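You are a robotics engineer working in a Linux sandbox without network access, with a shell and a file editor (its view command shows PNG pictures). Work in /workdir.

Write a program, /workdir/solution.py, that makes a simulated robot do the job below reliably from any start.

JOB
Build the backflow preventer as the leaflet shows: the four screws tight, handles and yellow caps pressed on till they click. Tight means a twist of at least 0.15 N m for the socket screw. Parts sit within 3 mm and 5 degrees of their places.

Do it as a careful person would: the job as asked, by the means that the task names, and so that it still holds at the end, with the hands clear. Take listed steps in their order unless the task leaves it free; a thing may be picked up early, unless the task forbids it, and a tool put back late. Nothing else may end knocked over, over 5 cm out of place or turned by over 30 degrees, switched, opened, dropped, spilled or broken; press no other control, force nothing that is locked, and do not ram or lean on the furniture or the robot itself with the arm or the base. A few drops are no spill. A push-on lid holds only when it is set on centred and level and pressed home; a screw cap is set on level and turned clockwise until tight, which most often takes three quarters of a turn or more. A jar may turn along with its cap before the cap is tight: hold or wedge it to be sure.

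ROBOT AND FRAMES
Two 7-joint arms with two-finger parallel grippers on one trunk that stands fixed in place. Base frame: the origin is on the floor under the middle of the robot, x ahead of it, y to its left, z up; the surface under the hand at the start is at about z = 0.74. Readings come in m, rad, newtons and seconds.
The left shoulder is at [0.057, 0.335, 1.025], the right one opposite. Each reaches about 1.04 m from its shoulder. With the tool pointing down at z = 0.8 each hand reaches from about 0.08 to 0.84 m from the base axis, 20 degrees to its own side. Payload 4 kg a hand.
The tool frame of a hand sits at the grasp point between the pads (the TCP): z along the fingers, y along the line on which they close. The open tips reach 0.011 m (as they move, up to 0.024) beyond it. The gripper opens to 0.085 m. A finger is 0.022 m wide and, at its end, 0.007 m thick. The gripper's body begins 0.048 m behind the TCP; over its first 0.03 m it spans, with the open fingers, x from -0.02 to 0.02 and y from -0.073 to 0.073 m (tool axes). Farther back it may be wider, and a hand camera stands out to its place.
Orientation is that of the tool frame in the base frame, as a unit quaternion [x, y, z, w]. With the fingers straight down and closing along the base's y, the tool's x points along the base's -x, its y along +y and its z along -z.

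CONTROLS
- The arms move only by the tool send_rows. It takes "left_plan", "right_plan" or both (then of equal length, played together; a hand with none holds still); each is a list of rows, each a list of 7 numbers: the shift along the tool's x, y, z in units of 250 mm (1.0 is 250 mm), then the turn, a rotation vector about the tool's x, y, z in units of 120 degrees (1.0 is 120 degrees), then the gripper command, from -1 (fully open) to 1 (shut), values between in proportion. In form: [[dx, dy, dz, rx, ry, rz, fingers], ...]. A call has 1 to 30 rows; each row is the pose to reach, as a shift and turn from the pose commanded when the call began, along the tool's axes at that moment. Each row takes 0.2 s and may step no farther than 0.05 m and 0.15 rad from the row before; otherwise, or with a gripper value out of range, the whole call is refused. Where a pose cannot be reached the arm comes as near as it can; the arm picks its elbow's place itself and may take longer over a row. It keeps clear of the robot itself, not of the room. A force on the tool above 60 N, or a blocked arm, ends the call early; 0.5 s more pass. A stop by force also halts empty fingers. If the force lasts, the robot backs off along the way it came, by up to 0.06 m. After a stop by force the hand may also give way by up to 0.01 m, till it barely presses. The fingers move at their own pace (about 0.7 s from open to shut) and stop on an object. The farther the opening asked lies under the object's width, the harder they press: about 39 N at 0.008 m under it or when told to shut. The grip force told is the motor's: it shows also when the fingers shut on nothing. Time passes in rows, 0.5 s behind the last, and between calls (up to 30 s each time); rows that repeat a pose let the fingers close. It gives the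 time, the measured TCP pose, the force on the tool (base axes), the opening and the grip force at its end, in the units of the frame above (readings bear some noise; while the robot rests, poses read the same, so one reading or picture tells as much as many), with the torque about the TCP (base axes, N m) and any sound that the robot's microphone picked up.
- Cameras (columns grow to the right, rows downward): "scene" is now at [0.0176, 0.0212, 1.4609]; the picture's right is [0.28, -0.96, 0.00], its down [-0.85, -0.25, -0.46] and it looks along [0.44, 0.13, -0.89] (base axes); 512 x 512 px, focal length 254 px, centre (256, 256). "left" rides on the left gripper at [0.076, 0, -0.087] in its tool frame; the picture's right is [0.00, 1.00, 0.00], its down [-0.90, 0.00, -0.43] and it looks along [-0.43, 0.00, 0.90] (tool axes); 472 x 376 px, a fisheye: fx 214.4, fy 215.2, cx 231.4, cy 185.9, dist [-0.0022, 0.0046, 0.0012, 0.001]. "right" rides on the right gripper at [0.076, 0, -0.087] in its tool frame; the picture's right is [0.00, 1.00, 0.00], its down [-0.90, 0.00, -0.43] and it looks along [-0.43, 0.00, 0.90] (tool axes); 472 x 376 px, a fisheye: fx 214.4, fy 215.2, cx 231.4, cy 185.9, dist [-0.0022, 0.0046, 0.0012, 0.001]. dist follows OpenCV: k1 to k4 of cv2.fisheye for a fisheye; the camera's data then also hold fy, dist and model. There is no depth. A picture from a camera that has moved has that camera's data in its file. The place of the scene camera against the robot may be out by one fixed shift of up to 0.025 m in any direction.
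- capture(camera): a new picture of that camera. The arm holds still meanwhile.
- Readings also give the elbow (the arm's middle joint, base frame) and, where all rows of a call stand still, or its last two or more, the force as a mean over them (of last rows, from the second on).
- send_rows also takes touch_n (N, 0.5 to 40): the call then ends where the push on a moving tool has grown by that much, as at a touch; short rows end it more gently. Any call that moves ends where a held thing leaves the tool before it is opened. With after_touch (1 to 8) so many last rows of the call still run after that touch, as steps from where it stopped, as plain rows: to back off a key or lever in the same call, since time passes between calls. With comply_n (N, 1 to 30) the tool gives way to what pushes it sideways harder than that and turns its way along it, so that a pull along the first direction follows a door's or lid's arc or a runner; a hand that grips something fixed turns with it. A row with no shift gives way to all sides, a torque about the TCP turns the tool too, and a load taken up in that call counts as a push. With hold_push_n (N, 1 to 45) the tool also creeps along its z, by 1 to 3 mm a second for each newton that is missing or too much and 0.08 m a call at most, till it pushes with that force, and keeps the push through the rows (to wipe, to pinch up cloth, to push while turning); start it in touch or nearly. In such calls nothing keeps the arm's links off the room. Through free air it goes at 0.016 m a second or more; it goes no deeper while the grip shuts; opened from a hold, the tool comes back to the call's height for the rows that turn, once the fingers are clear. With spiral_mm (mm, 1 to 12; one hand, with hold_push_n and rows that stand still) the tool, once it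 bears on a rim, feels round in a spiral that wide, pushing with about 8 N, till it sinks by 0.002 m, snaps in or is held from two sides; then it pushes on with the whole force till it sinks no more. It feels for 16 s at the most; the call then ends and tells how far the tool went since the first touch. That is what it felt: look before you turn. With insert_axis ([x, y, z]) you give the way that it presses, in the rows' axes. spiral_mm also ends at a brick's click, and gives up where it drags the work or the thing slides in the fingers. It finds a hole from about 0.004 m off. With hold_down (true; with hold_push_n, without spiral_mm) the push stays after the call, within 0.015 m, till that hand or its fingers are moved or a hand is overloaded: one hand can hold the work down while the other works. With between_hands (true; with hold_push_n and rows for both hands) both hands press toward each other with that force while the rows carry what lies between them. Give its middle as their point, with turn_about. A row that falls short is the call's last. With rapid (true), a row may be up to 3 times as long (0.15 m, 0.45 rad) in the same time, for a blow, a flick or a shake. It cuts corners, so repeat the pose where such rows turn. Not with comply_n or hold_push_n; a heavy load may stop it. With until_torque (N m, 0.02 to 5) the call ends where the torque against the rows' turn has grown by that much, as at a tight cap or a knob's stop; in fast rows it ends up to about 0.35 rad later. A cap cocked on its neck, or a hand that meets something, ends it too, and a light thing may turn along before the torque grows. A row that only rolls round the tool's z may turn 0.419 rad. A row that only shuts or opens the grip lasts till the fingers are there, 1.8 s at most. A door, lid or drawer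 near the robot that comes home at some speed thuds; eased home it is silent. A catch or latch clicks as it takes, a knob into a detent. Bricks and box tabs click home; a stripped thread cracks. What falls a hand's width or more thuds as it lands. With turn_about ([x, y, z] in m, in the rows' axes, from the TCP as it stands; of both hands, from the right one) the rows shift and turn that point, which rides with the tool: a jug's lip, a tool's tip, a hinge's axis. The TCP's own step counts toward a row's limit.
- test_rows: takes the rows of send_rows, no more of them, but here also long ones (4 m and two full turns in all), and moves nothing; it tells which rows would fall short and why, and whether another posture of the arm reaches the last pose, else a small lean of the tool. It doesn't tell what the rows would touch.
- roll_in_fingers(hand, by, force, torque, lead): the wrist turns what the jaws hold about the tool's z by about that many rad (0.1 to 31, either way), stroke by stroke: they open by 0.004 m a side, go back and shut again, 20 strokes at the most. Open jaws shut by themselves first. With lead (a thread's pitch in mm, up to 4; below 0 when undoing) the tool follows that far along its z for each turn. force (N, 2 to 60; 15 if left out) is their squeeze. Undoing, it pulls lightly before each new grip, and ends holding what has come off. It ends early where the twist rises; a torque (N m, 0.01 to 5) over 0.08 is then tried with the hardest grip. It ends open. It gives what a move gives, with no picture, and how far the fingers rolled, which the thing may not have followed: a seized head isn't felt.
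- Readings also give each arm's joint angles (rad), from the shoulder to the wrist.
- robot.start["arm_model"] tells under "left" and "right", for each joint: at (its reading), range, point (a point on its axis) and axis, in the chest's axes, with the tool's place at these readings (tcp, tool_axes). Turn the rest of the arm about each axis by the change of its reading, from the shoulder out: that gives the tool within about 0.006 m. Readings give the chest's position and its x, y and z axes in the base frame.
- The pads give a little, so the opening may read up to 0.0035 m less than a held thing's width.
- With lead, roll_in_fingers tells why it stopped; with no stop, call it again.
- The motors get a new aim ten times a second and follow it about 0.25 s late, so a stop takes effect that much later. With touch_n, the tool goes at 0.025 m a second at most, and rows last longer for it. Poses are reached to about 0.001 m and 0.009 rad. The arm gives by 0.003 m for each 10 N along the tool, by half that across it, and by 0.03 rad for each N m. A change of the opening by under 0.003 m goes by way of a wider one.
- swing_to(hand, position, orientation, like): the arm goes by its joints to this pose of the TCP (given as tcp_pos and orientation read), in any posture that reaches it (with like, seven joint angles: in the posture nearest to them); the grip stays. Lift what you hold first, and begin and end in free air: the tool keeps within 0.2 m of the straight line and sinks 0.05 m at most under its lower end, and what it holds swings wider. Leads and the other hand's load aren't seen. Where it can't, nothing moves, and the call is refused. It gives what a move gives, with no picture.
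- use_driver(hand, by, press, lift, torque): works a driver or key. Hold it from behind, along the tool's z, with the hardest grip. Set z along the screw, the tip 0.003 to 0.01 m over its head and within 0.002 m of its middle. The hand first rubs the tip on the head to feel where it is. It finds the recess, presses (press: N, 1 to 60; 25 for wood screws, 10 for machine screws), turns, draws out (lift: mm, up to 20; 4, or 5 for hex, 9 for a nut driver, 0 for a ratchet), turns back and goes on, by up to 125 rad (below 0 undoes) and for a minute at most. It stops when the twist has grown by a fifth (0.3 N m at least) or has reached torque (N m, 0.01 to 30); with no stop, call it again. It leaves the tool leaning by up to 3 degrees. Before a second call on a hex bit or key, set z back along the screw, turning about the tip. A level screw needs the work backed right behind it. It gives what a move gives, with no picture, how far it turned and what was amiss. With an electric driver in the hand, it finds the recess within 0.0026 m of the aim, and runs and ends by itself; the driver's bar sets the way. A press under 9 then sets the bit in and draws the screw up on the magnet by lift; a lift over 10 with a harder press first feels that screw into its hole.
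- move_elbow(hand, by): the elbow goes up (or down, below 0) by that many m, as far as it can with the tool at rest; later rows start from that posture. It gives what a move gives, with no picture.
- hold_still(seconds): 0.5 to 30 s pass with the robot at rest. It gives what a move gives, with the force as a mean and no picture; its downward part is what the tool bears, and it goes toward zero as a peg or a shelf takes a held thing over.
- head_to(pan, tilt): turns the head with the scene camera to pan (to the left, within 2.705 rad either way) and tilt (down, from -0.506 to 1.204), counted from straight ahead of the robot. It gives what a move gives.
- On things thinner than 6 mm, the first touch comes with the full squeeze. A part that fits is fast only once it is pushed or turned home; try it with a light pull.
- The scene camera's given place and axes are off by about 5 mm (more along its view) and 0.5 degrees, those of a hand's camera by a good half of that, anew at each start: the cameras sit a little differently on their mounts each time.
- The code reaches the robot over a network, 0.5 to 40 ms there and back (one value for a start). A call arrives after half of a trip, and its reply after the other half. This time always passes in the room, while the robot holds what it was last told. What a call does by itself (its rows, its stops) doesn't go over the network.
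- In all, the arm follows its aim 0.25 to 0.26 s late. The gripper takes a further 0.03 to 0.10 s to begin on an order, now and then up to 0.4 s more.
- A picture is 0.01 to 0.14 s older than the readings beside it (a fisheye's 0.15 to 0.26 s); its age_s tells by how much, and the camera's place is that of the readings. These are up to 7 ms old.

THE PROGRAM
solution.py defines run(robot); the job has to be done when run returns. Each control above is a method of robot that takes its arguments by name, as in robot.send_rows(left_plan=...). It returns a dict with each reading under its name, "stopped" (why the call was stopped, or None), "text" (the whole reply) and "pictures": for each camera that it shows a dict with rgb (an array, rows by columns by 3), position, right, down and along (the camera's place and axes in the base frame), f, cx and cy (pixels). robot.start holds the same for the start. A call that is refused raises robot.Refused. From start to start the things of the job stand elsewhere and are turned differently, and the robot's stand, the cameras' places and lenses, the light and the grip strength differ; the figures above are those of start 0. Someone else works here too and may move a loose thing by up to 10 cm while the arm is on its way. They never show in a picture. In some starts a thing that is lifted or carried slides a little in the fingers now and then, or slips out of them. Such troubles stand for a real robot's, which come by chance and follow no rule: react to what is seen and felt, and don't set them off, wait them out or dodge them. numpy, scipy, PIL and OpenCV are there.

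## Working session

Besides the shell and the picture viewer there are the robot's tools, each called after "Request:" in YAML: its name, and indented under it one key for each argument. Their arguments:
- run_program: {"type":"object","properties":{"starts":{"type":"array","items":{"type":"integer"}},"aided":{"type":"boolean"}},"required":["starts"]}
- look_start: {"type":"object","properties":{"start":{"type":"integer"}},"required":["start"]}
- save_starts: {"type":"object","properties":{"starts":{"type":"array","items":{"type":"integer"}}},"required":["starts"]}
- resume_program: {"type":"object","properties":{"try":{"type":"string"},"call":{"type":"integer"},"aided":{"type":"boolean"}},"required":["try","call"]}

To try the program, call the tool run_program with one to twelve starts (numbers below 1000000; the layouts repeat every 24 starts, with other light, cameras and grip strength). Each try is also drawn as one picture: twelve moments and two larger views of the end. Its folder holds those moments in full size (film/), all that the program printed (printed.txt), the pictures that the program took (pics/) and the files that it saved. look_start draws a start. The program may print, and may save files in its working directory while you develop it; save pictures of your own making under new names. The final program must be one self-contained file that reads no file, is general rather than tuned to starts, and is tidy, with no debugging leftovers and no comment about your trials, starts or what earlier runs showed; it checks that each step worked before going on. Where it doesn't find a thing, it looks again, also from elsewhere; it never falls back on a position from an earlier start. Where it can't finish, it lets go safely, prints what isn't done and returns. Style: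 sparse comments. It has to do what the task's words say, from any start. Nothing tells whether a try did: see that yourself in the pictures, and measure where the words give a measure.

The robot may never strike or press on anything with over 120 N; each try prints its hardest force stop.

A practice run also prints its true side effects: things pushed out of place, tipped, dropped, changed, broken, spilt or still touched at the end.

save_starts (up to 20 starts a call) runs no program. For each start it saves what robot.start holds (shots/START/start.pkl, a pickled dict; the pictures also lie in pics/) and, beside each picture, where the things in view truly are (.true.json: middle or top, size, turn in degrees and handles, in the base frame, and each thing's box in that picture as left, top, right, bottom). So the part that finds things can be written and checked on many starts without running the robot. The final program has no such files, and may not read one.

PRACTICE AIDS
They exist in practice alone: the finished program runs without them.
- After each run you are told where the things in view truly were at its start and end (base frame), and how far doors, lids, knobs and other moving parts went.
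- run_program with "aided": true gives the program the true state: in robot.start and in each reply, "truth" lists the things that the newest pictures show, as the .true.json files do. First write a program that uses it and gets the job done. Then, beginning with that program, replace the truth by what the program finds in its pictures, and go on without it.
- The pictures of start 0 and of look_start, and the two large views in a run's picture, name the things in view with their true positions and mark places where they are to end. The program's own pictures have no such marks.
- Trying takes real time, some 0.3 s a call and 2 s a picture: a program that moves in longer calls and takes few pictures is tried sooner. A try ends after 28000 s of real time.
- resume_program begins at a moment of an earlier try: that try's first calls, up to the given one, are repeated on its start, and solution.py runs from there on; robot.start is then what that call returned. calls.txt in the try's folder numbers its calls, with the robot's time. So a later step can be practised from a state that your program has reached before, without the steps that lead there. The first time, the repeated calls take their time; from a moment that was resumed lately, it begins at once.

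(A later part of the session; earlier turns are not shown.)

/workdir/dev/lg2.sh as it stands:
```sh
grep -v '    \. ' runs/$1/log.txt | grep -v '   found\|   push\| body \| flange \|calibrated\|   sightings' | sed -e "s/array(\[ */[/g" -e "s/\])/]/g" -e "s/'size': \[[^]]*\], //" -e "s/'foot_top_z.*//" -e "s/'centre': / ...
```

Request:
run_program:
  starts: [36,37,38,39,40,41,42,43,44,45,46,47]
  aided: true

```text
start 36: the program ran to its end; ended at 1302 s after 557 calls; force stops 0; side effects: none; picture: runs/028_start36/film.png
truly, at the start (base frame, m): check seat middle [0.697, 0.148, 0.75], turned -41.0 degrees; check poppet middle [0.529, 0.211, 0.756], turned -100.0 degrees; check seat middle [0.412, -0.18, 0.75], turned 176.0 degrees; check poppet middle [0.563, 0.033, 0.756], turned 71.0 degrees; cover gasket middle [0.547, 0.336, 0.759], turned -94.0 degrees; domed cover middle [0.425, 0.29, 0.756], turned -90.0 degrees; socket screw middle [0.388, 0.065, 0.756], turned -152.0 degrees; socket screw middle [0.439, -0.003, 0.756], turned -146.0 degrees; socket screw middle [0.382, -0.074, 0.756], turned -43.0 degrees; socket screw middle [0.385, -0.005, 0.756], turned -11.0 degrees; wing handle middle [0.464, 0.107, 0.749], turned -115.0 degrees; wing handle middle [0.541, 0.145, 0.749], turned -123.0 degrees; test cap middle [0.465, -0.044, 0.748], turned 0.0 degrees; test cap middle [0.484, 0.227, 0.748], turned 88.0 degrees; test cap middle [0.606, -0.023, 0.748], turned 136.0 degrees; screw block middle [0.53, -0.095, 0.753], turned -90.0 degrees
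truly, at the end (base frame, m): cover gasket middle [0.644, 0.091, 0.801], turned 90.0 degrees; domed cover middle [0.646, 0.09, 0.819], turned -90.0 degrees; socket screw middle [0.627, 0.148, 0.808], turned -135.0 degrees; socket screw middle [0.627, 0.032, 0.808], turned -173.0 degrees; socket screw middle [0.663, 0.032, 0.808], turned -33.0 degrees; socket screw middle [0.663, 0.148, 0.808], turned 91.0 degrees; wing handle middle [0.645, -0.04, 0.807], turned -89.0 degrees; wing handle middle [0.645, 0.22, 0.807], turned 90.0 degrees; test cap middle [0.645, 0.18, 0.805], turned -46.0 degrees; test cap middle [0.645, 0.0, 0.805], turned 16.0 degrees; test cap middle [0.595, 0.09, 0.805], turned 136.0 degrees; green drip tube middle [0.462, -0.418, 0.744]; blue plug middle [0.562, -0.486, 0.747], turned -90.0 degrees; green plug middle [0.561, -0.442, 0.747], turned -90.0 degrees; green plug middle [0.561, -0.394, 0.747], turned -90.0 degrees; red drip tube middle [0.462, -0.326, 0.744]

start 37: the program ran to its end; ended at 1572 s after 705 calls; force stops 0; side effects: none; picture: runs/028_start37/film.png
truly, at the start (base frame, m): check seat middle [0.392, -0.123, 0.75], turned -107.0 degrees; check poppet middle [0.417, 0.044, 0.756], turned 163.0 degrees; check seat middle [0.491, 0.033, 0.75], turned 77.0 degrees; check poppet middle [0.364, 0.079, 0.756], turned -90.0 degrees; cover gasket middle [0.51, 0.278, 0.759], turned -91.0 degrees; domed cover middle [0.376, 0.271, 0.756], turned -95.0 degrees; socket screw middle [0.458, 0.176, 0.756], turned 156.0 degrees; socket screw middle [0.512, 0.143, 0.756], turned 19.0 degrees; socket screw middle [0.5, 0.095, 0.756], turned 132.0 degrees; socket screw middle [0.467, -0.024, 0.756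], turned 23.0 degrees; wing handle middle [0.563, -0.185, 0.749], turned 15.0 degrees; wing handle middle [0.415, 0.125, 0.749], turned -90.0 degrees; test cap middle [0.347, -0.054, 0.748], turned 162.0 degrees; test cap middle [0.403, -0.031, 0.748], turned -159.0 degrees; test cap middle [0.434, -0.205, 0.748], turned -143.0 degrees; screw block middle [0.48, -0.145, 0.753], turned -90.0 degrees
truly, at the end (base frame, m): cover gasket middle [0.594, 0.041, 0.801], turned -90.0 degrees; domed cover middle [0.595, 0.041, 0.819], turned -90.0 degrees; socket screw middle [0.613, -0.018, 0.808], turned -153.0 degrees; socket screw middle [0.577, 0.098, 0.808], turned 68.0 degrees; socket screw middle [0.577, -0.018, 0.808], turned 13.0 degrees; wing handle middle [0.595, -0.09, 0.807], turned 91.0 degrees; wing handle middle [0.595, 0.17, 0.807], turned -90.0 degrees; test cap middle [0.595, 0.13, 0.805], turned 127.0 degrees; test cap middle [0.545, 0.04, 0.805], turned 153.0 degrees; test cap middle [0.595, -0.05, 0.805], turned -12.0 degrees; blue plug middle [0.512, -0.536, 0.747], turned -90.0 degrees; green drip tube middle [0.413, -0.468, 0.744]; green plug middle [0.512, -0.492, 0.747], turned -90.0 degrees; green plug middle [0.512, -0.444, 0.747], turned -90.0 degrees; red drip tube middle [0.413, -0.376, 0.744]; red plug middle [0.512, -0.4, 0.747], turned -90.0 degrees

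start 38: the program ran to its end; ended at 2098 s after 954 calls; force stops 0; side effects: none; picture: runs/028_start38/film.png
truly, at the start (base frame, m): check seat middle [0.33, -0.229, 0.75], turned -175.0 degrees; check poppet middle [0.634, -0.095, 0.756], turned -23.0 degrees; check seat middle [0.552, -0.048, 0.75], turned 42.0 degrees; check poppet middle [0.352, -0.092, 0.756], turned 69.0 degrees; cover gasket middle [0.434, 0.142, 0.759], turned -125.0 degrees; domed cover middle [0.412, 0.02, 0.756], turned -5.0 degrees; socket screw middle [0.354, -0.18, 0.756], turned 108.0 degrees; socket screw middle [0.425, -0.043, 0.756], turned -53.0 degrees; socket screw middle [0.526, -0.16, 0.756], turned -113.0 degrees; socket screw middle [0.542, 0.05, 0.756], turned 107.0 degrees; wing handle middle [0.548, 0.093, 0.749], turned 154.0 degrees; wing handle middle [0.549, -0.261, 0.749], turned -4.0 degrees; test cap middle [0.313, 0.138, 0.748], turned -123.0 degrees; test cap middle [0.397, -0.25, 0.748], turned 149.0 degrees; test cap middle [0.502, -0.061, 0.748], turned -64.0 degrees; tee hex key middle [0.6, 0.224, 0.808], turned 9.0 degrees
truly, at the end (base frame, m): cover gasket middle [0.595, -0.009, 0.801], turned -90.0 degrees; domed cover middle [0.595, -0.01, 0.819], turned 90.0 degrees; socket screw middle [0.613, -0.068, 0.808], turned 138.0 degrees; socket screw middle [0.613, 0.048, 0.808], turned -50.0 degrees; socket screw middle [0.577, -0.068, 0.808], turned -86.0 degrees; socket screw middle [0.577, 0.048, 0.808], turned -155.0 degrees; wing handle middle [0.548, 0.093, 0.749], turned 154.0 degrees; wing handle middle [0.549, -0.261, 0.749], turned -4.0 degrees; test cap middle [0.313, 0.138, 0.748], turned -123.0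 degrees; test cap middle [0.397, -0.25, 0.748], turned 149.0 degrees; test cap middle [0.502, -0.061, 0.748], turned -64.0 degrees; green drip tube middle [0.413, -0.518, 0.744]; blue plug middle [0.512, -0.586, 0.747], turned -90.0 degrees; green plug middle [0.512, -0.542, 0.747], turned -90.0 degrees; green plug middle [0.512, -0.494, 0.747], turned -90.0 degrees; red drip tube middle [0.413, -0.426, 0.744]
Not done: a key in its block was not found. Still to fit: handle, cap.

start 39: the program ran to its end; ended at 1385 s after 619 calls; force stops 0; side effects: none; picture: runs/028_start39/film.png
truly, at the start (base frame, m): check seat middle [0.347, -0.128, 0.75], turned 134.0 degrees; check poppet middle [0.281, -0.17, 0.756], turned 14.0 degrees; check seat middle [0.327, -0.067, 0.75], turned 94.0 degrees; check poppet middle [0.376, 0.113, 0.756], turned 174.0 degrees; cover gasket middle [0.421, 0.225, 0.759], turned -120.0 degrees; domed cover middle [0.293, 0.152, 0.756], turned -92.0 degrees; socket screw middle [0.259, -0.093, 0.756], turned -50.0 degrees; socket screw middle [0.397, 0.046, 0.756], turned -141.0 degrees; socket screw middle [0.449, 0.084, 0.756], turned 58.0 degrees; socket screw middle [0.454, 0.012, 0.756], turned -83.0 degrees; wing handle middle [0.291, -0.232, 0.749], turned 84.0 degrees; wing handle middle [0.378, -0.265, 0.749], turned 79.0 degrees; test cap middle [0.41, -0.038, 0.748], turned 178.0 degrees; test cap middle [0.348, -0.187, 0.748], turned -53.0 degrees; test cap middle [0.292, 0.029, 0.748], turned 45.0 degrees; screw block middle [0.43, -0.195, 0.753], turned -90.0 degrees
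truly, at the end (base frame, m): cover gasket middle [0.544, -0.009, 0.801], turned -90.0 degrees; domed cover middle [0.544, -0.009, 0.819], turned -90.0 degrees; socket screw middle [0.563, -0.068, 0.808], turned -29.0 degrees; socket screw middle [0.527, -0.068, 0.808], turned -138.0 degrees; socket screw middle [0.527, 0.048, 0.808], turned 107.0 degrees; wing handle middle [0.545, -0.14, 0.807], turned 89.0 degrees; wing handle middle [0.545, 0.12, 0.807], turned 89.0 degrees; test cap middle [0.495, -0.01, 0.805], turned -144.0 degrees; test cap middle [0.545, -0.1, 0.805], turned -91.0 degrees; test cap middle [0.545, 0.08, 0.805], turned 0.0 degrees; blue plug middle [0.462, -0.586, 0.747], turned -90.0 degrees; green plug middle [0.462, -0.542, 0.747], turned -90.0 degrees; green drip tube middle [0.363, -0.518, 0.744]; green plug middle [0.462, -0.494, 0.747], turned -90.0 degrees; red plug middle [0.462, -0.45, 0.747], turned -90.0 degrees; red drip tube middle [0.363, -0.426, 0.744]

start 40: the program ran to its end; ended at 1232 s after 588 calls; force stops 0; side effects: none; picture: runs/028_start40/film.png
truly, at the start (base frame, m): check seat middle [0.374, 0.134, 0.75], turned 52.0 degrees; check poppet middle [0.677, 0.254, 0.756], turned 78.0 degrees; check seat middle [0.404, -0.125, 0.75], turned -179.0 degrees; check poppet middle [0.543, 0.108, 0.756], turned 13.0 degrees; cover gasket middle [0.503, 0.346, 0.759], turned -79.0 degrees; domed cover middle [0.403, 0.322, 0.756], turned -86.0 degrees; socket screw middle [0.59, -0.124, 0.756], turned -17.0 degrees; socket screw middle [0.525, 0.196, 0.756], turned -167.0 degrees; socket screw middle [0.542, 0.066, 0.756], turned -80.0 degrees; socket screw middle [0.39, 0.074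, 0.756], turned 27.0 degrees; wing handle middle [0.447, 0.044, 0.749], turned 36.0 degrees; wing handle middle [0.457, 0.19, 0.749], turned -71.0 degrees; test cap middle [0.591, 0.222, 0.748], turned -180.0 degrees; test cap middle [0.577, 0.056, 0.748], turned 125.0 degrees; test cap middle [0.455, 0.121, 0.748], turned -144.0 degrees; screw block middle [0.53, -0.045, 0.753], turned -90.0 degrees
truly, at the end (base frame, m): cover gasket middle [0.644, 0.14, 0.801], turned -90.0 degrees; domed cover middle [0.645, 0.14, 0.819], turned -90.0 degrees; socket screw middle [0.627, 0.082, 0.808], turned 25.0 degrees; socket screw middle [0.663, 0.082, 0.808], turned 172.0 degrees; socket screw middle [0.627, 0.198, 0.808], turned -53.0 degrees; socket screw middle [0.663, 0.198, 0.808], turned 120.0 degrees; wing handle middle [0.645, 0.27, 0.807], turned -91.0 degrees; wing handle middle [0.645, 0.01, 0.807], turned -89.0 degrees; test cap middle [0.645, 0.23, 0.805], turned 105.0 degrees; test cap middle [0.645, 0.05, 0.805], turned 37.0 degrees; test cap middle [0.595, 0.14, 0.805], turned -110.0 degrees; blue plug middle [0.562, -0.436, 0.747], turned -90.0 degrees; green drip tube middle [0.463, -0.368, 0.744]; green plug middle [0.562, -0.392, 0.747], turned -90.0 degrees; gasket rest middle [0.504, 0.346, 0.749], turned -79.0 degrees; rubber patch middle [0.435, -0.845, 0.748], turned -90.0 degrees

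start 41: the program ran to its end; ended at 1484 s after 638 calls; force stops 0; side effects: none; picture: runs/028_start41/film.png
truly, at the start (base frame, m): check seat middle [0.489, 0.301, 0.75], turned 66.0 degrees; check poppet middle [0.306, -0.073, 0.756], turned 73.0 degrees; check seat middle [0.366, -0.105, 0.75], turned 67.0 degrees; check poppet middle [0.488, -0.076, 0.756], turned 178.0 degrees; cover gasket middle [0.417, 0.235, 0.759], turned -92.0 degrees; domed cover middle [0.297, 0.297, 0.756], turned 134.0 degrees; socket screw middle [0.302, 0.042, 0.756], turned 114.0 degrees; socket screw middle [0.406, 0.133, 0.756], turned 49.0 degrees; socket screw middle [0.365, -0.162, 0.756], turned 75.0 degrees; socket screw middle [0.306, -0.283, 0.756], turned -178.0 degrees; wing handle middle [0.387, 0.03, 0.749], turned 3.0 degrees; wing handle middle [0.483, 0.087, 0.749], turned -30.0 degrees; test cap middle [0.416, 0.07, 0.748], turned -143.0 degrees; test cap middle [0.553, -0.18, 0.748], turned -66.0 degrees; test cap middle [0.342, 0.188, 0.748], turned 132.0 degrees; tee hex key middle [0.578, 0.35, 0.808], turned 11.0 degrees
truly, at the end (base frame, m): cover gasket middle [0.545, 0.089, 0.801], turned -90.0 degrees; domed cover middle [0.546, 0.09, 0.819], turned 90.0 degrees; socket screw middle [0.527, 0.032, 0.808], turned 111.0 degrees; socket screw middle [0.527, 0.148, 0.808], turned 96.0 degrees; socket screw middle [0.563, 0.032, 0.808], turned 50.0 degrees; socket screw middle [0.563, 0.148, 0.808], turned -91.0 degrees; wing handle middle [0.545, -0.04, 0.807], turned -91.0 degrees; wing handle middle [0.545, 0.22, 0.807], turned -90.0 degrees; test cap middle [0.545, 0.18, 0.805], turned 160.0 degrees; test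 cap middle [0.545, 0.0, 0.805], turned 10.0 degrees; test cap middle [0.495, 0.09, 0.805], turned 72.0 degrees; blue plug middle [0.462, -0.486, 0.747], turned -90.0 degrees; green plug middle [0.461, -0.442, 0.747], turned -90.0 degrees; green drip tube middle [0.362, -0.418, 0.744]; green plug middle [0.461, -0.394, 0.747], turned -90.0 degrees; tee hex key middle [0.578, 0.35, 0.808], turned 11.0 degrees

start 42: the program ran to its end; ended at 646 s after 278 calls; force stops 0; side effects: none; picture: runs/028_start42/film.png
truly, at the start (base frame, m): check seat middle [0.383, 0.033, 0.75], turned -178.0 degrees; check poppet middle [0.644, 0.179, 0.756], turned 149.0 degrees; check seat middle [0.39, -0.049, 0.75], turned -48.0 degrees; check poppet middle [0.539, -0.015, 0.756], turned -64.0 degrees; cover gasket middle [0.503, 0.309, 0.759], turned -81.0 degrees; domed cover middle [0.376, 0.283, 0.756], turned -102.0 degrees; socket screw middle [0.419, 0.081, 0.756], turned 57.0 degrees; socket screw middle [0.334, -0.081, 0.756], turned 39.0 degrees; socket screw middle [0.659, 0.107, 0.756], turned -53.0 degrees; socket screw middle [0.456, 0.164, 0.756], turned 92.0 degrees; wing handle middle [0.534, 0.046, 0.749], turned -135.0 degrees; wing handle middle [0.35, 0.153, 0.749], turned 86.0 degrees; test cap middle [0.528, 0.103, 0.748], turned -44.0 degrees; test cap middle [0.576, -0.149, 0.748], turned -2.0 degrees; test cap middle [0.406, -0.147, 0.748], turned -41.0 degrees; tee hex key middle [0.613, 0.313, 0.808], turned -11.0 degrees
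truly, at the end (base frame, m): check seat middle [0.595, 0.069, 0.8], turned 167.0 degrees; check poppet middle [0.595, 0.111, 0.814], turned 134.0 degrees; check seat middle [0.595, 0.111, 0.8], turned -47.0 degrees; check poppet middle [0.595, 0.069, 0.814], turned -64.0 degrees; cover gasket middle [0.595, 0.089, 0.801], turned -90.0 degrees; domed cover middle [0.358, 0.199, 0.756], turned -83.0 degrees; socket screw middle [0.419, 0.081, 0.756], turned 57.0 degrees; socket screw middle [0.334, -0.081, 0.756], turned 39.0 degrees; socket screw middle [0.659, 0.107, 0.756], turned -53.0 degrees; socket screw middle [0.454, 0.145, 0.745], turned 14.0 degrees; wing handle middle [0.534, 0.046, 0.749], turned -135.0 degrees; wing handle middle [0.341, 0.152, 0.749], turned 102.0 degrees; test cap middle [0.528, 0.103, 0.748], turned -44.0 degrees; test cap middle [0.576, -0.149, 0.748], turned -2.0 degrees; test cap middle [0.406, -0.147, 0.748], turned -41.0 degrees; blue plug middle [0.512, -0.486, 0.747], turned -90.0 degrees
Not done: a cover was not found. Still to fit: cover, screw, handle, cap.

start 43: the program ran to its end; ended at 1414 s after 641 calls; force stops 0; side effects: none; picture: runs/028_start43/film.png
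truly, at the start (base frame, m): check seat middle [0.336, -0.201, 0.75], turned 83.0 degrees; check poppet middle [0.543, 0.161, 0.756], turned 6.0 degrees; check seat middle [0.389, -0.132, 0.75], turned 145.0 degrees; check poppet middle [0.476, -0.014, 0.756], turned 75.0 degrees; cover gasket middle [0.472, 0.253, 0.759], turned -91.0 degrees; domed cover middle [0.373, 0.25, 0.756], turned 109.0 degrees; socket screw middle [0.334, -0.093, 0.756], turned 137.0 degrees; socket screw middle [0.371, -0.062, 0.756], turned -21.0 degrees; socket screw middle [0.472, 0.049, 0.756], turned 76.0 degrees; socket screw middle [0.538, -0.16, 0.756], turned -150.0 degrees; wing handle middle [0.381, 0.052, 0.749], turned -109.0 degrees; wing handle middle [0.396, -0.2, 0.749], turned 141.0 degrees; test cap middle [0.347, 0.11, 0.748], turned -77.0 degrees; test cap middle [0.492, 0.107, 0.748], turned -136.0 degrees; test cap middle [0.568, -0.024, 0.748], turned 91.0 degrees; yellow plug middle [0.512, -0.26, 0.747], turned -90.0 degrees
truly, at the end (base frame, m): cover gasket middle [0.595, 0.04, 0.801], turned -90.0 degrees; domed cover middle [0.595, 0.04, 0.819], turned 90.0 degrees; socket screw middle [0.577, 0.098, 0.808], turned 27.0 degrees; socket screw middle [0.613, -0.018, 0.808], turned 129.0 degrees; socket screw middle [0.577, -0.018, 0.808], turned -90.0 degrees; wing handle middle [0.595, -0.09, 0.807], turned -89.0 degrees; wing handle middle [0.595, 0.17, 0.807], turned 90.0 degrees; test cap middle [0.545, 0.04, 0.805], turned -137.0 degrees; test cap middle [0.595, -0.05, 0.805], turned 164.0 degrees; test cap middle [0.595, 0.13, 0.805], turned 152.0 degrees; blue plug middle [0.512, -0.536, 0.747], turned -90.0 degrees; green drip tube middle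 [0.413, -0.468, 0.744]; green plug middle [0.512, -0.492, 0.747], turned -90.0 degrees; green plug middle [0.512, -0.444, 0.747], turned -90.0 degrees; red plug middle [0.512, -0.4, 0.747], turned -90.0 degrees; red drip tube middle [0.413, -0.376, 0.744]

start 44: the program ran to its end; ended at 2383 s after 892 calls; force stops 0; side effects: none; picture: runs/028_start44/film.png
truly, at the start (base frame, m): check seat middle [0.386, -0.063, 0.75], turned 75.0 degrees; check poppet middle [0.568, 0.158, 0.756], turned 100.0 degrees; check seat middle [0.346, 0.251, 0.75], turned -2.0 degrees; check poppet middle [0.444, -0.094, 0.756], turned -95.0 degrees; cover gasket middle [0.526, 0.293, 0.759], turned -89.0 degrees; domed cover middle [0.439, 0.312, 0.756], turned -98.0 degrees; socket screw middle [0.596, 0.03, 0.756], turned 107.0 degrees; socket screw middle [0.551, 0.102, 0.756], turned -81.0 degrees; socket screw middle [0.624, -0.181, 0.756], turned -28.0 degrees; socket screw middle [0.668, -0.115, 0.756], turned 163.0 degrees; wing handle middle [0.46, 0.073, 0.749], turned 63.0 degrees; wing handle middle [0.375, 0.068, 0.749], turned 69.0 degrees; test cap middle [0.643, -0.147, 0.748], turned 175.0 degrees; yellow drip tube middle [0.462, -0.234, 0.744]; red drip tube middle [0.462, -0.326, 0.744]; yellow plug middle [0.561, -0.21, 0.747], turned -90.0 degrees
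truly, at the end (base frame, m): cover gasket middle [0.645, 0.09, 0.801], turned -90.0 degrees; domed cover middle [0.645, 0.09, 0.819], turned -90.0 degrees; socket screw middle [0.627, 0.148, 0.808], turned 74.0 degrees; socket screw middle [0.663, 0.148, 0.808], turned 6.0 degrees; socket screw middle [0.627, 0.032, 0.808], turned 13.0 degrees; socket screw middle [0.663, 0.032, 0.808], turned -50.0 degrees; wing handle middle [0.645, -0.04, 0.807], turned 90.0 degrees; wing handle middle [0.645, 0.22, 0.807], turned 90.0 degrees; test cap middle [0.595, 0.09, 0.805], turned 159.0 degrees; test cap middle [0.645, 0.0, 0.805], turned -125.0 degrees; test cap middle [0.674, -0.012, 0.748], turned -54.0 degrees; green drip tube middle [0.462, -0.418, 0.744]; blue plug middle [0.562, -0.486, 0.747], turned -90.0 degrees; green plug middle [0.561, -0.442, 0.747], turned -90.0 degrees; green plug middle [0.561, -0.394, 0.747], turned -90.0 degrees; red drip tube middle [0.462, -0.326, 0.744]
Not done: no hand can take a cap to its place. Still to fit: cap.

start 45: the program ran to its end; ended at 1468 s after 709 calls; force stops 0; side effects: none; picture: runs/028_start45/film.png
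truly, at the start (base frame, m): check seat middle [0.321, 0.111, 0.75], turned 175.0 degrees; check poppet middle [0.356, 0.03, 0.756], turned 68.0 degrees; check seat middle [0.454, 0.086, 0.75], turned -167.0 degrees; check poppet middle [0.385, -0.022, 0.756], turned 157.0 degrees; cover gasket middle [0.441, 0.274, 0.759], turned -100.0 degrees; domed cover middle [0.271, 0.225, 0.756], turned 70.0 degrees; socket screw middle [0.311, -0.032, 0.756], turned -165.0 degrees; socket screw middle [0.401, 0.076, 0.756], turned 21.0 degrees; socket screw middle [0.42, 0.129, 0.756], turned -174.0 degrees; socket screw middle [0.28, -0.181, 0.756], turned -99.0 degrees; wing handle middle [0.256, 0.082, 0.749], turned -140.0 degrees; wing handle middle [0.55, -0.065, 0.749], turned -57.0 degrees; test cap middle [0.237, 0.02, 0.748], turned -76.0 degrees; test cap middle [0.465, 0.151, 0.748], turned 152.0 degrees; test cap middle [0.271, -0.091, 0.748], turned -70.0 degrees; tee hex key middle [0.577, 0.249, 0.808], turned -22.0 degrees
truly, at the end (base frame, m): cover gasket middle [0.495, 0.041, 0.801], turned -90.0 degrees; domed cover middle [0.495, 0.04, 0.819], turned 91.0 degrees; socket screw middle [0.513, 0.098, 0.808], turned -3.0 degrees; socket screw middle [0.477, -0.018, 0.808], turned -144.0 degrees; socket screw middle [0.513, -0.018, 0.808], turned -65.0 degrees; wing handle middle [0.256, 0.082, 0.749], turned -140.0 degrees; wing handle middle [0.55, -0.065, 0.749], turned -57.0 degrees; test cap middle [0.237, 0.02, 0.748], turned -76.0 degrees; test cap middle [0.465, 0.151, 0.748], turned 152.0 degrees; test cap middle [0.271, -0.091, 0.748], turned -70.0 degrees; blue plug middle [0.412, -0.536, 0.747], turned -90.0 degrees; green plug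 middle [0.412, -0.492, 0.747], turned -90.0 degrees; green plug middle [0.412, -0.444, 0.747], turned -90.0 degrees; green drip tube middle [0.313, -0.468, 0.744]; red plug middle [0.412, -0.4, 0.747], turned -90.0 degrees; red drip tube middle [0.313, -0.376, 0.744]
Not done: a key in its block was not found. Still to fit: handle, cap.

start 46: the program ran to its end; ended at 1227 s after 584 calls; force stops 0; side effects: none; picture: runs/028_start46/film.png
truly, at the start (base frame, m): check seat middle [0.529, 0.137, 0.75], turned 146.0 degrees; check seat middle [0.601, 0.085, 0.75], turned -9.0 degrees; check poppet middle [0.699, 0.053, 0.756], turned -40.0 degrees; cover gasket middle [0.439, 0.216, 0.759], turned -41.0 degrees; domed cover middle [0.392, 0.133, 0.756], turned -46.0 degrees; socket screw middle [0.543, 0.064, 0.756], turned -124.0 degrees; socket screw middle [0.594, 0.147, 0.756], turned 154.0 degrees; socket screw middle [0.693, -0.123, 0.756], turned -109.0 degrees; socket screw middle [0.71, -0.181, 0.756], turned 178.0 degrees; wing handle middle [0.611, -0.07, 0.749], turned 17.0 degrees; wing handle middle [0.484, -0.01, 0.749], turned 125.0 degrees; test cap middle [0.389, 0.049, 0.748], turned -123.0 degrees; test cap middle [0.682, -0.207, 0.748], turned 172.0 degrees; test cap middle [0.596, -0.001, 0.748], turned 53.0 degrees; tee hex key middle [0.534, 0.403, 0.808], turned 44.0 degrees; key block middle [0.534, 0.403, 0.761], turned 44.0 degrees
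truly, at the end (base frame, m): cover gasket middle [0.675, 0.165, 0.801], turned -45.0 degrees; domed cover middle [0.675, 0.166, 0.819], turned -45.0 degrees; socket screw middle [0.647, 0.22, 0.808], turned -139.0 degrees; socket screw middle [0.622, 0.194, 0.808], turned 136.0 degrees; socket screw middle [0.729, 0.138, 0.808], turned -103.0 degrees; socket screw middle [0.704, 0.112, 0.808], turned 155.0 degrees; wing handle middle [0.767, 0.074, 0.807], turned -45.0 degrees; wing handle middle [0.583, 0.258, 0.807], turned 135.0 degrees; test cap middle [0.612, 0.23, 0.805], turned -119.0 degrees; test cap middle [0.64, 0.131, 0.805], turned -163.0 degrees; test cap middle [0.739, 0.103, 0.805], turned 34.0 degrees; tee hex key middle [0.534, 0.403, 0.808], turned 44.0 degrees; key block middle [0.534, 0.403, 0.761], turned 44.0 degrees; gasket rest middle [0.439, 0.216, 0.749], turned -41.0 degrees

start 47: the program ran to its end; ended at 1580 s after 669 calls; force stops 0; side effects: none; picture: runs/028_start47/film.png
truly, at the start (base frame, m): check seat middle [0.628, -0.135, 0.75], turned 92.0 degrees; check poppet middle [0.629, 0.027, 0.756], turned 150.0 degrees; check seat middle [0.527, 0.175, 0.75], turned 57.0 degrees; check poppet middle [0.65, 0.102, 0.756], turned -91.0 degrees; cover gasket middle [0.42, 0.219, 0.759], turned -52.0 degrees; domed cover middle [0.364, 0.146, 0.756], turned -44.0 degrees; socket screw middle [0.699, -0.094, 0.756], turned -158.0 degrees; socket screw middle [0.534, 0.074, 0.756], turned -38.0 degrees; socket screw middle [0.591, -0.087, 0.756], turned -29.0 degrees; wing handle middle [0.874, -0.01, 0.749], turned 32.0 degrees; wing handle middle [0.663, -0.057, 0.749], turned -48.0 degrees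; test cap middle [0.452, 0.032, 0.748], turned 65.0 degrees; test cap middle [0.533, 0.024, 0.748], turned -115.0 degrees; tee hex key middle [0.491, 0.361, 0.808], turned 53.0 degrees; gasket rest middle [0.42, 0.219, 0.749], turned -52.0 degrees; key block middle [0.491, 0.361, 0.761], turned 53.0 degrees
truly, at the end (base frame, m): cover gasket middle [0.676, 0.166, 0.801], turned -45.0 degrees; domed cover middle [0.675, 0.166, 0.819], turned -45.0 degrees; socket screw middle [0.729, 0.138, 0.808], turned -172.0 degrees; socket screw middle [0.704, 0.112, 0.808], turned -118.0 degrees; socket screw middle [0.622, 0.194, 0.808], turned -17.0 degrees; socket screw middle [0.647, 0.22, 0.808], turned -23.0 degrees; wing handle middle [0.767, 0.074, 0.807], turned 136.0 degrees; wing handle middle [0.583, 0.258, 0.807], turned 135.0 degrees; test cap middle [0.64, 0.131, 0.805], turned 145.0 degrees; test cap middle [0.739, 0.103, 0.805], turned -58.0 degrees; test cap middle [0.612, 0.23, 0.805], turned -125.0 degrees; tee hex key middle [0.491, 0.361, 0.808], turned 53.0 degrees; key block middle [0.491, 0.361, 0.761], turned 53.0 degrees; gasket rest middle [0.42, 0.219, 0.749], turned -52.0 degrees
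```

```bash
cd /workdir; for s in 38 45; do echo == $s; bash dev/lg2.sh 028_start$s 200 | grep -v "close look\|inspect\|twist 0.1 " | tail -42; done
```

```text
== 38
1455.1 KEY left cost 0.1 tilt 0.00 @2349
1469.4 bar [1.45 0.83 0.62] [601.01 223.24 750. ]
1481.6 in hand key [2.48 0.07 9.49] match 0.55 worth 0.53 still 0.45
1481.6 SLID
1491.0 key -6.6 -7.5 [-0.04 -1.25] [-0.3 -0.5 -0.1] False 1.30 -0.01
1501.4 key -6.1 -7.2 [0.08 1. ] [-0.3 1.4 -0.2] False 1.30 0.02
1511.8 key -5.6 -6.6 [0.87 0.1 ] [ 0.5 0.4 -1.6] False 1.30 0.0
1522.2 key -6.5 -7.3 [-0.64 -0.24] [ 0.1 0.3 -1.1] False 1.30 0.02
1532.6 key -5.9 -7.5 [-0.59 -0.06] [ 0.4 -0.2 -0.6] False 1.30 0.0
1543.0 key -5.1 -6.7 [-1.14 -0.62] [-0.4 -0.1 -0.9] False 1.30 -0.03
1553.4 key -6.0 -6.2 [1.13 0.99] [-0.5 -0.4 -0.7] False 1.30 -0.02
1563.8 key -6.3 -6.8 [0.39 0.52] [-0.7 -0.3 -0.5] False 1.30 -0.02
1574.2 key -6.5 -8.2 [-0.73 -0.72] [-0.3 0.9 0.9] False 1.30 0.02
1584.9 key -6.9 -7.9 [ 0.02 -0.11] [ 0.3 -0.1 -0.8] False 1.30 0.0
1595.3 key -5.9 -7.7 [-0.08 -0.11] [ 0.6 1.1 -0.4] False 1.30 -0.01
1605.8 key -6.7 -7.9 [-0.32 0.49] [-0.7 -0.1 0.2] False 1.30 -0.03
1616.2 key -6.0 -7.2 [-0.11 -0.17] [-1. 0.1 0.6] False 1.30 0.03
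1626.6 key -5.4 -7.0 [-0.14 0.6 ] [-0.1 0.3 -0.2] False 1.30 -0.01
1637.1 key -6.7 -7.6 [-1.23 -1.05] [-1.9 0.2 3.1] False 1.29 0.03
1647.7 key -5.2 -7.0 [-0.56 0.39] [0.5 0.1 0. ] False 1.30 -0.03
1658.1 key -5.8 -7.4 [-0.12 -0.65] [-0.2 0.6 -0.5] False 1.30 -0.01
1668.6 key -5.8 -6.2 [-0.68 0.39] [-0.1 -0.7 -0.1] False 1.30 0.0
1679.0 key -5.2 -7.5 [-0.88 -0.07] [ 0.4 -0.5 -1.2] False 1.30 0.01
1689.4 key -6.4 -7.5 [-0.58 -0.67] [-0.5 -0.6 4.1] False 1.30 0.01
1699.8 key -5.9 -7.5 [-0.67 -0.85] [-0.6 0.8 -0.1] False 1.30 -0.04
1710.2 key -5.6 -7.7 [-0.55 0.19] [-0.6 0.4 -0.7] False 1.30 -0.01
1720.6 key -5.5 -7.4 [-0.13 -0.37] [-0.4 -0.1 -0.6] False 1.30 0.01
1731.0 key -6.6 -7.6 [ 0.9 -0.25] [ 0.5 -0.7 0.5] False 1.30 -0.02
1741.4 key -5.1 -6.4 [-0.23 0.17] [ 0.4 0.6 -0.4] False 1.30 0.0
1751.8 key -5.7 -6.9 [-0.49 0.51] [ 0.1 -0.6 -0.3] False 1.30 -0.01
1762.2 key -4.5 -7.6 [-0.37 -0.19] [-0.8 -0.2 -0.9] False 1.30 -0.03
1772.7 key -6.2 -6.7 [-0.68 -0.37] [ 0.4 -0.7 -0.9] False 1.30 -0.01
1783.2 key -6.8 -8.4 [ 0.09 -0.28] [-0.3 0.2 -1.2] False 1.30 -0.02
1793.7 key -6.0 -7.8 [-0.5 -0.37] [-0.4 -0.6 -0.4] False 1.30 -0.03
1795.0 TROUBLE a screw did not come tight @2755
1801.8 in hand key [-2.24 -3.44 18.13] match 0.48 worth 0.42 still 0.35
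1836.9 in hand key [-2.1 -3.79 17.97] match 0.46 worth 0.40 still 0.36
1906.8 in hand key [ 2.18 7.38 -7.52] match 0.50 worth 0.41 still 0.38
1938.8 in hand key [-3.01 -2.37 14.02] match 0.44 worth 0.40 still 0.36
2011.8 KEY left cost 0.1 tilt 0.00 @2948
2013.8 TROUBLE the key in its block is not where it was @2950
2085.0 TROUBLE a key in its block was not found @3023
== 45
1047.6 by hand True (-65.0, 0.808)
1047.6 HEAD left tilt 0.00 [512.8 98.09 841. ] @1747
1062.7 twist 0.19 False 0.09 23.0
1072.7 twist 0.19 False 0.04 23.0
1080.5 twist 0.19 False 0.05 22.4
1084.2 by hand False (-3.0, 0.808)
1084.2 HEAD left tilt 0.00 [476.96 -17.96 841. ] @1806
1099.6 twist 0.19 False 0.06 23.1
1107.8 twist 0.19 False 0.04 22.8
1114.8 twist 0.19 False 0.03 23.1
1118.5 by hand False (-144.0, 0.808)
1118.5 KEY left cost 0.1 tilt 0.00 @1853
1125.4 bar [ 2.04 -0.35 -0.44] [577.38 249.32 750. ]
1139.9 in hand key [ -0.08 -0.11 -21.89] match 0.54 worth 0.49 still 0.27
1139.9 SLID
1149.0 key 6.2 5.6 [-0.31 1.13] [ 1.5 0.4 -0.5] False 1.30 0.09
1159.6 key -6.0 -6.7 [-0.29 0.33] [ 0. 0.6 -1.3] False 1.30 0.0
1170.0 key -6.1 -6.8 [0.59 0.63] [ 0. -0.4 -0.5] False 1.30 0.0
1180.5 key -6.3 -8.3 [0.83 0.1 ] [-1.1 -1. -1. ] False 1.30 -0.01
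1191.0 key -6.5 -7.5 [-1.39 0. ] [-0.5 -0.2 -0.6] False 1.30 0.03
1201.6 key -5.2 -6.8 [-0.77 -0.1 ] [ 0.5 0.4 -1. ] False 1.30 0.0
1212.1 key -7.7 -8.9 [-0.33 0.96] [-0.2 0.8 -0.2] False 1.30 -0.02
1222.5 key -7.3 -9.5 [0.54 0.92] [-0.3 -0.2 -0.9] False 1.30 -0.02
1233.2 key -6.1 -6.6 [-0.51 -0.9 ] [-1. 0.5 -1.3] False 1.30 0.0
1243.7 key -6.6 -6.9 [-1.23 -0.15] [-0.4 0.8 -0.2] False 1.30 0.02
1254.2 key -7.1 -7.4 [ 0.63 -0.15] [0.7 0. 0.1] False 1.30 0.0
1264.6 key -6.4 -6.6 [-0.33 -0.7 ] [-0.2 0.3 -1.4] False 1.30 0.0
1275.1 key -6.1 -7.6 [0.84 1.01] [-0.2 -0.2 0.2] False 1.30 0.01
1285.5 key -6.2 -8.2 [-0.65 -0.47] [-0.2 -0.2 -1.1] False 1.30 0.04
1296.0 key -6.5 -7.7 [0.83 0.34] [ 1. -1. -0.1] False 1.30 -0.01
1306.6 key -6.0 -5.9 [-0.71 -0.24] [ 0.7 -0.3 -1.8] False 1.30 0.03
1317.1 key -7.1 -8.4 [0.76 1.49] [0.4 0.2 0.1] False 1.30 0.01
1327.5 key -6.5 -8.0 [-0.06 -1. ] [-0.1 -0.6 -0.1] False 1.30 0.0
1338.0 key -6.2 -7.1 [-0.69 1.03] [ 0. -0.1 0.4] False 1.30 0.01
1348.5 key -6.6 -7.8 [-1.9 -0.78] [-0.8 0.4 -1.1] False 1.31 0.03
1358.9 key -6.7 -6.9 [ 0.68 -1.12] [ 1.4 2. -0.6] False 1.30 0.09
1370.8 TROUBLE the key slipped out of the fingers @2116
1372.9 KEY left cost 0.1 tilt 0.00 @2118
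1377.9 bar [2.89 2.3 1.24] [577.06 249.69 750. ]
1384.5 gap 0.0
1387.9 TROUBLE the fingers missed the key in its block @2128
1454.1 TROUBLE a key in its block was not found @2206
```

```bash
cd /workdir && for s in 42 44; do echo == $s; bash dev/lg2.sh 028_start$s 220 | grep -v "inspect\|twist\|snug\|HEAD" | tail -48; done
```

```text
== 42
 91.8 PLAN seat right cost 3.4 tilt 0.00 w 31+14 [-212.18 -57.14 -60. ] -> [ 0. -21. -10.] tilt 0.00 @421
 127.7 close look 0.65 [-0.22 0.64] 0.0
 150.5 PLAN seat right cost 3.7 tilt 0.00 w 31+14 [-204.87 -138.09 -60. ] -> [ 0. 21. -10.] tilt 0.00 @471
 159.1 close look 0.63 [-0.37 -0.2 ] 0.0
 183.2 PLAN poppet right cost 0.1 tilt 0.00 w 15+14 [ -56.34 -105.83 -60. ] -> [ 0. -21. -2.] tilt 0.00 @510
 191.9 close look 0.68 [-0.05 1.14] 0.0
 212.7 PLAN poppet left cost 1.1 tilt 0.00 w 15+14 [ 48.84 89.08 -60. ] -> [ 0. 21. -2.] tilt 0.00 @544
 226.3 close look 0.72 [0.24 0.14] 0.0
 246.6 PLAN gasket left cost 9.8 tilt 0.30 w 56+14 [-92.07 219.67 -42. ] -> [0. 0. 0.] tilt 0.30 @581
 255.8 close look 0.73 [ 0.12 -0.3 ] -0.1
 277.4 PLAN cover right cost 1.9 tilt 0.00 w 56+14 [-218.71 193.71 -60. ] -> [0. 0. 3.] tilt 0.00 @622
 295.9 close look 0.42 [-0.64 0.67] -0.4
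 310.2 TROUBLE the cover slipped out of the fingers @658
 336.2 SIGHTING cover 0.31 [356.79 205.57 755.5 ] [0. 0. 1.] @740
 flat 0.18/1054 [353.7 194.4 755.5] 1.00 
 prop 0.15/840 [357.9 199.7 780.8] 1.00 
 prop 0.14/933 [356.3 199.9 773.3] 1.00 
 flat 0.13/1042 [351.4 207.2 755.5] 1.00 
 prop 0.10/920 [361.2 200.3 773.6] 0.91
 406.1 EXAMINED cover 4 None TRUE {[0.358, 0.199, 0.756], 'yaw': -83.0, 'tilt': 179, 
 443.6 SIGHTING cover 0.23 [355.33 201.89 755.5 ] [0. 0. 1.] @996
 flat 0.20/1074 [355. 195.7 755.5] 1.00 
 flat 0.18/1062 [354.2 201.1 755.5] 1.00 
 prop 0.15/929 [356.9 198.9 774.1] 1.00 
 prop 0.14/838 [357.8 199.8 780.8] 1.00 
 prop 0.13/920 [361.6 198. 773.6] 0.91
 513.5 EXAMINED cover 4 None TRUE {[0.358, 0.199, 0.756], 'yaw': -83.0, 'tilt': 179, 
 553.7 SIGHTING cover 0.29 [354.81 207.16 755.5 ] [0. 0. 1.] @1296
 flat 0.17/1072 [354. 194.7 755.5] 1.00 
 flat 0.14/1070 [352.6 207.8 755.5] 1.00 
 prop 0.14/955 [356.2 200.2 773.5] 1.00 
 prop 0.13/864 [357.9 199.8 780.9] 1.00 
 prop 0.11/958 [361.2 199.1 772.8] 0.91
 623.5 EXAMINED cover 4 None TRUE {[0.358, 0.199, 0.756], 'yaw': -83.0, 'tilt': 179, 
 623.5 TROUBLE a cover was not found @1403
== 44
 flat 0.77/277 [459.9 44.6 747.8] 1.00 
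 prop 0.64/277 [460.1 44.7 748.2] 1.00 
 prop 0.62/268 [460.1 44.8 748.3] 0.98 
 flat 0.52/353 [459.7 44.4 747.4] 0.00 
 flat 0.51/353 [459.7 44.3 747.4] 0.00
1706.2 EXAMINED cap 4 ([459.87, 44.65, 747.8 ], [0., 0., 1.]) TRUE {[0.46, 0.045, 0.748], 'yaw': -69.0, 'tilt': 0, 
1706.2 PLAN cap left cost 0.4 tilt 0.00 w 16+14 [-184.99 -45.48 -60. ] -> [ 0. -90. -3.] tilt 0.00 @2677
1776.2 TROUBLE no hand can take a cap to its place @2767
1826.3 SIGHTING cap 0.58 [673.56 -11.81 747.8 ] [0. 0. 1.] @2892
 flat 0.89/142 [673.7 -12. 747.8] 1.00 
 prop 0.67/277 [645.5 -0.2 805.5] 1.00 
 prop 0.73/154 [674. -11.8 748. ] 1.00 
 prop 0.73/153 [674. -11.8 747.9] 1.00 
 prop 0.72/154 [674. -11.7 748.1] 1.00
1887.0 EXAMINED cap 4 ([673.67, -12.02, 747.8 ], [0., 0., 1.]) TRUE {[0.674, -0.012, 0.748], 'yaw': -54.0, 'tilt': 0, 
1887.0 SIGHTING cap 0.29 [528.02 262.23 747.39] [-0.08 -1. 0. ] @2978
1887.0 SIGHTING cap 0.17 [539.1 250.47 747.8 ] [0. 0. 1.] @2978
1887.0 TROUBLE no hand can take a cap to its place @3036
1967.5 SIGHTING cap 0.58 [673.62 -11.77 747.8 ] [0. 0. 1.] @3178
 flat 0.89/142 [673.7 -11.9 747.8] 1.00 
 prop 0.67/279 [645.7 -0.4 806.5] 1.00 
 prop 0.72/142 [673.9 -11.4 748.2] 1.00 
 prop 0.72/142 [673.9 -11.5 748.1] 1.00 
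 prop 0.71/144 [674. -11.6 747.8] 1.00
2031.0 EXAMINED cap 4 ([673.74, -11.91, 747.8 ], [0., 0., 1.]) TRUE {[0.674, -0.012, 0.748], 'yaw': -54.0, 'tilt': 0, 
2031.0 SIGHTING cap 0.29 [528.3 262.49 747.39] [-0.14 -0.99 0. ] @3263
2031.0 SIGHTING cap 0.17 [524.79 247.63 747.39] [-0.02 1. 0. ] @3263
2031.0 TROUBLE no hand can take a cap to its place @3328
2111.4 SIGHTING cap 0.58 [673.31 -12.26 747.8 ] [0. 0. 1.] @3458
 flat 0.91/140 [673.9 -11.9 747.8] 1.00 
 prop 0.74/144 [674. -11.5 748.3] 1.00 
 prop 0.67/283 [645.5 -0.4 805.1] 0.99 
 prop 0.74/140 [673.9 -11.9 747.3] 1.00 
 prop 0.73/145 [674. -12. 747.4] 1.00
2172.0 EXAMINED cap 4 ([673.88, -11.89, 747.8 ], [0., 0., 1.]) TRUE {[0.674, -0.012, 0.748], 'yaw': -54.0, 'tilt': 0, 
2172.0 SIGHTING cap 0.30 [528.81 263.17 747.39] [ 0.03 -1. 0. ] @3561
2172.0 SIGHTING cap 0.18 [535.04 248.17 747.39] [ 0.03 -1. 0. ] @3561
2172.0 TROUBLE no hand can take a cap to its place @3621
2253.1 SIGHTING cap 0.57 [673.32 -12.03 747.8 ] [0. 0. 1.] @3770
 flat 0.91/141 [673.6 -12. 747.8] 1.00 
 prop 0.74/154 [673.9 -11.6 748.1] 1.00 
 prop 0.74/151 [673.9 -11.7 748. ] 1.00 
 prop 0.74/146 [673.8 -12.1 747.4] 1.00 
 prop 0.73/151 [673.9 -11.6 748.1] 1.00
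2315.3 EXAMINED cap 4 ([673.57, -12.04, 747.8 ], [0., 0., 1.]) TRUE {[0.674, -0.012, 0.748], 'yaw': -54.0, 'tilt': 0, 
2315.3 SIGHTING cap 0.27 [528.6 262.97 747.39] [ 0.03 -1. 0. ] @3881
2315.3 SIGHTING cap 0.21 [528.45 249.11 747.39] [0.12 0.99 0. ] @3881
2315.3 TROUBLE no hand can take a cap to its place @3953
```

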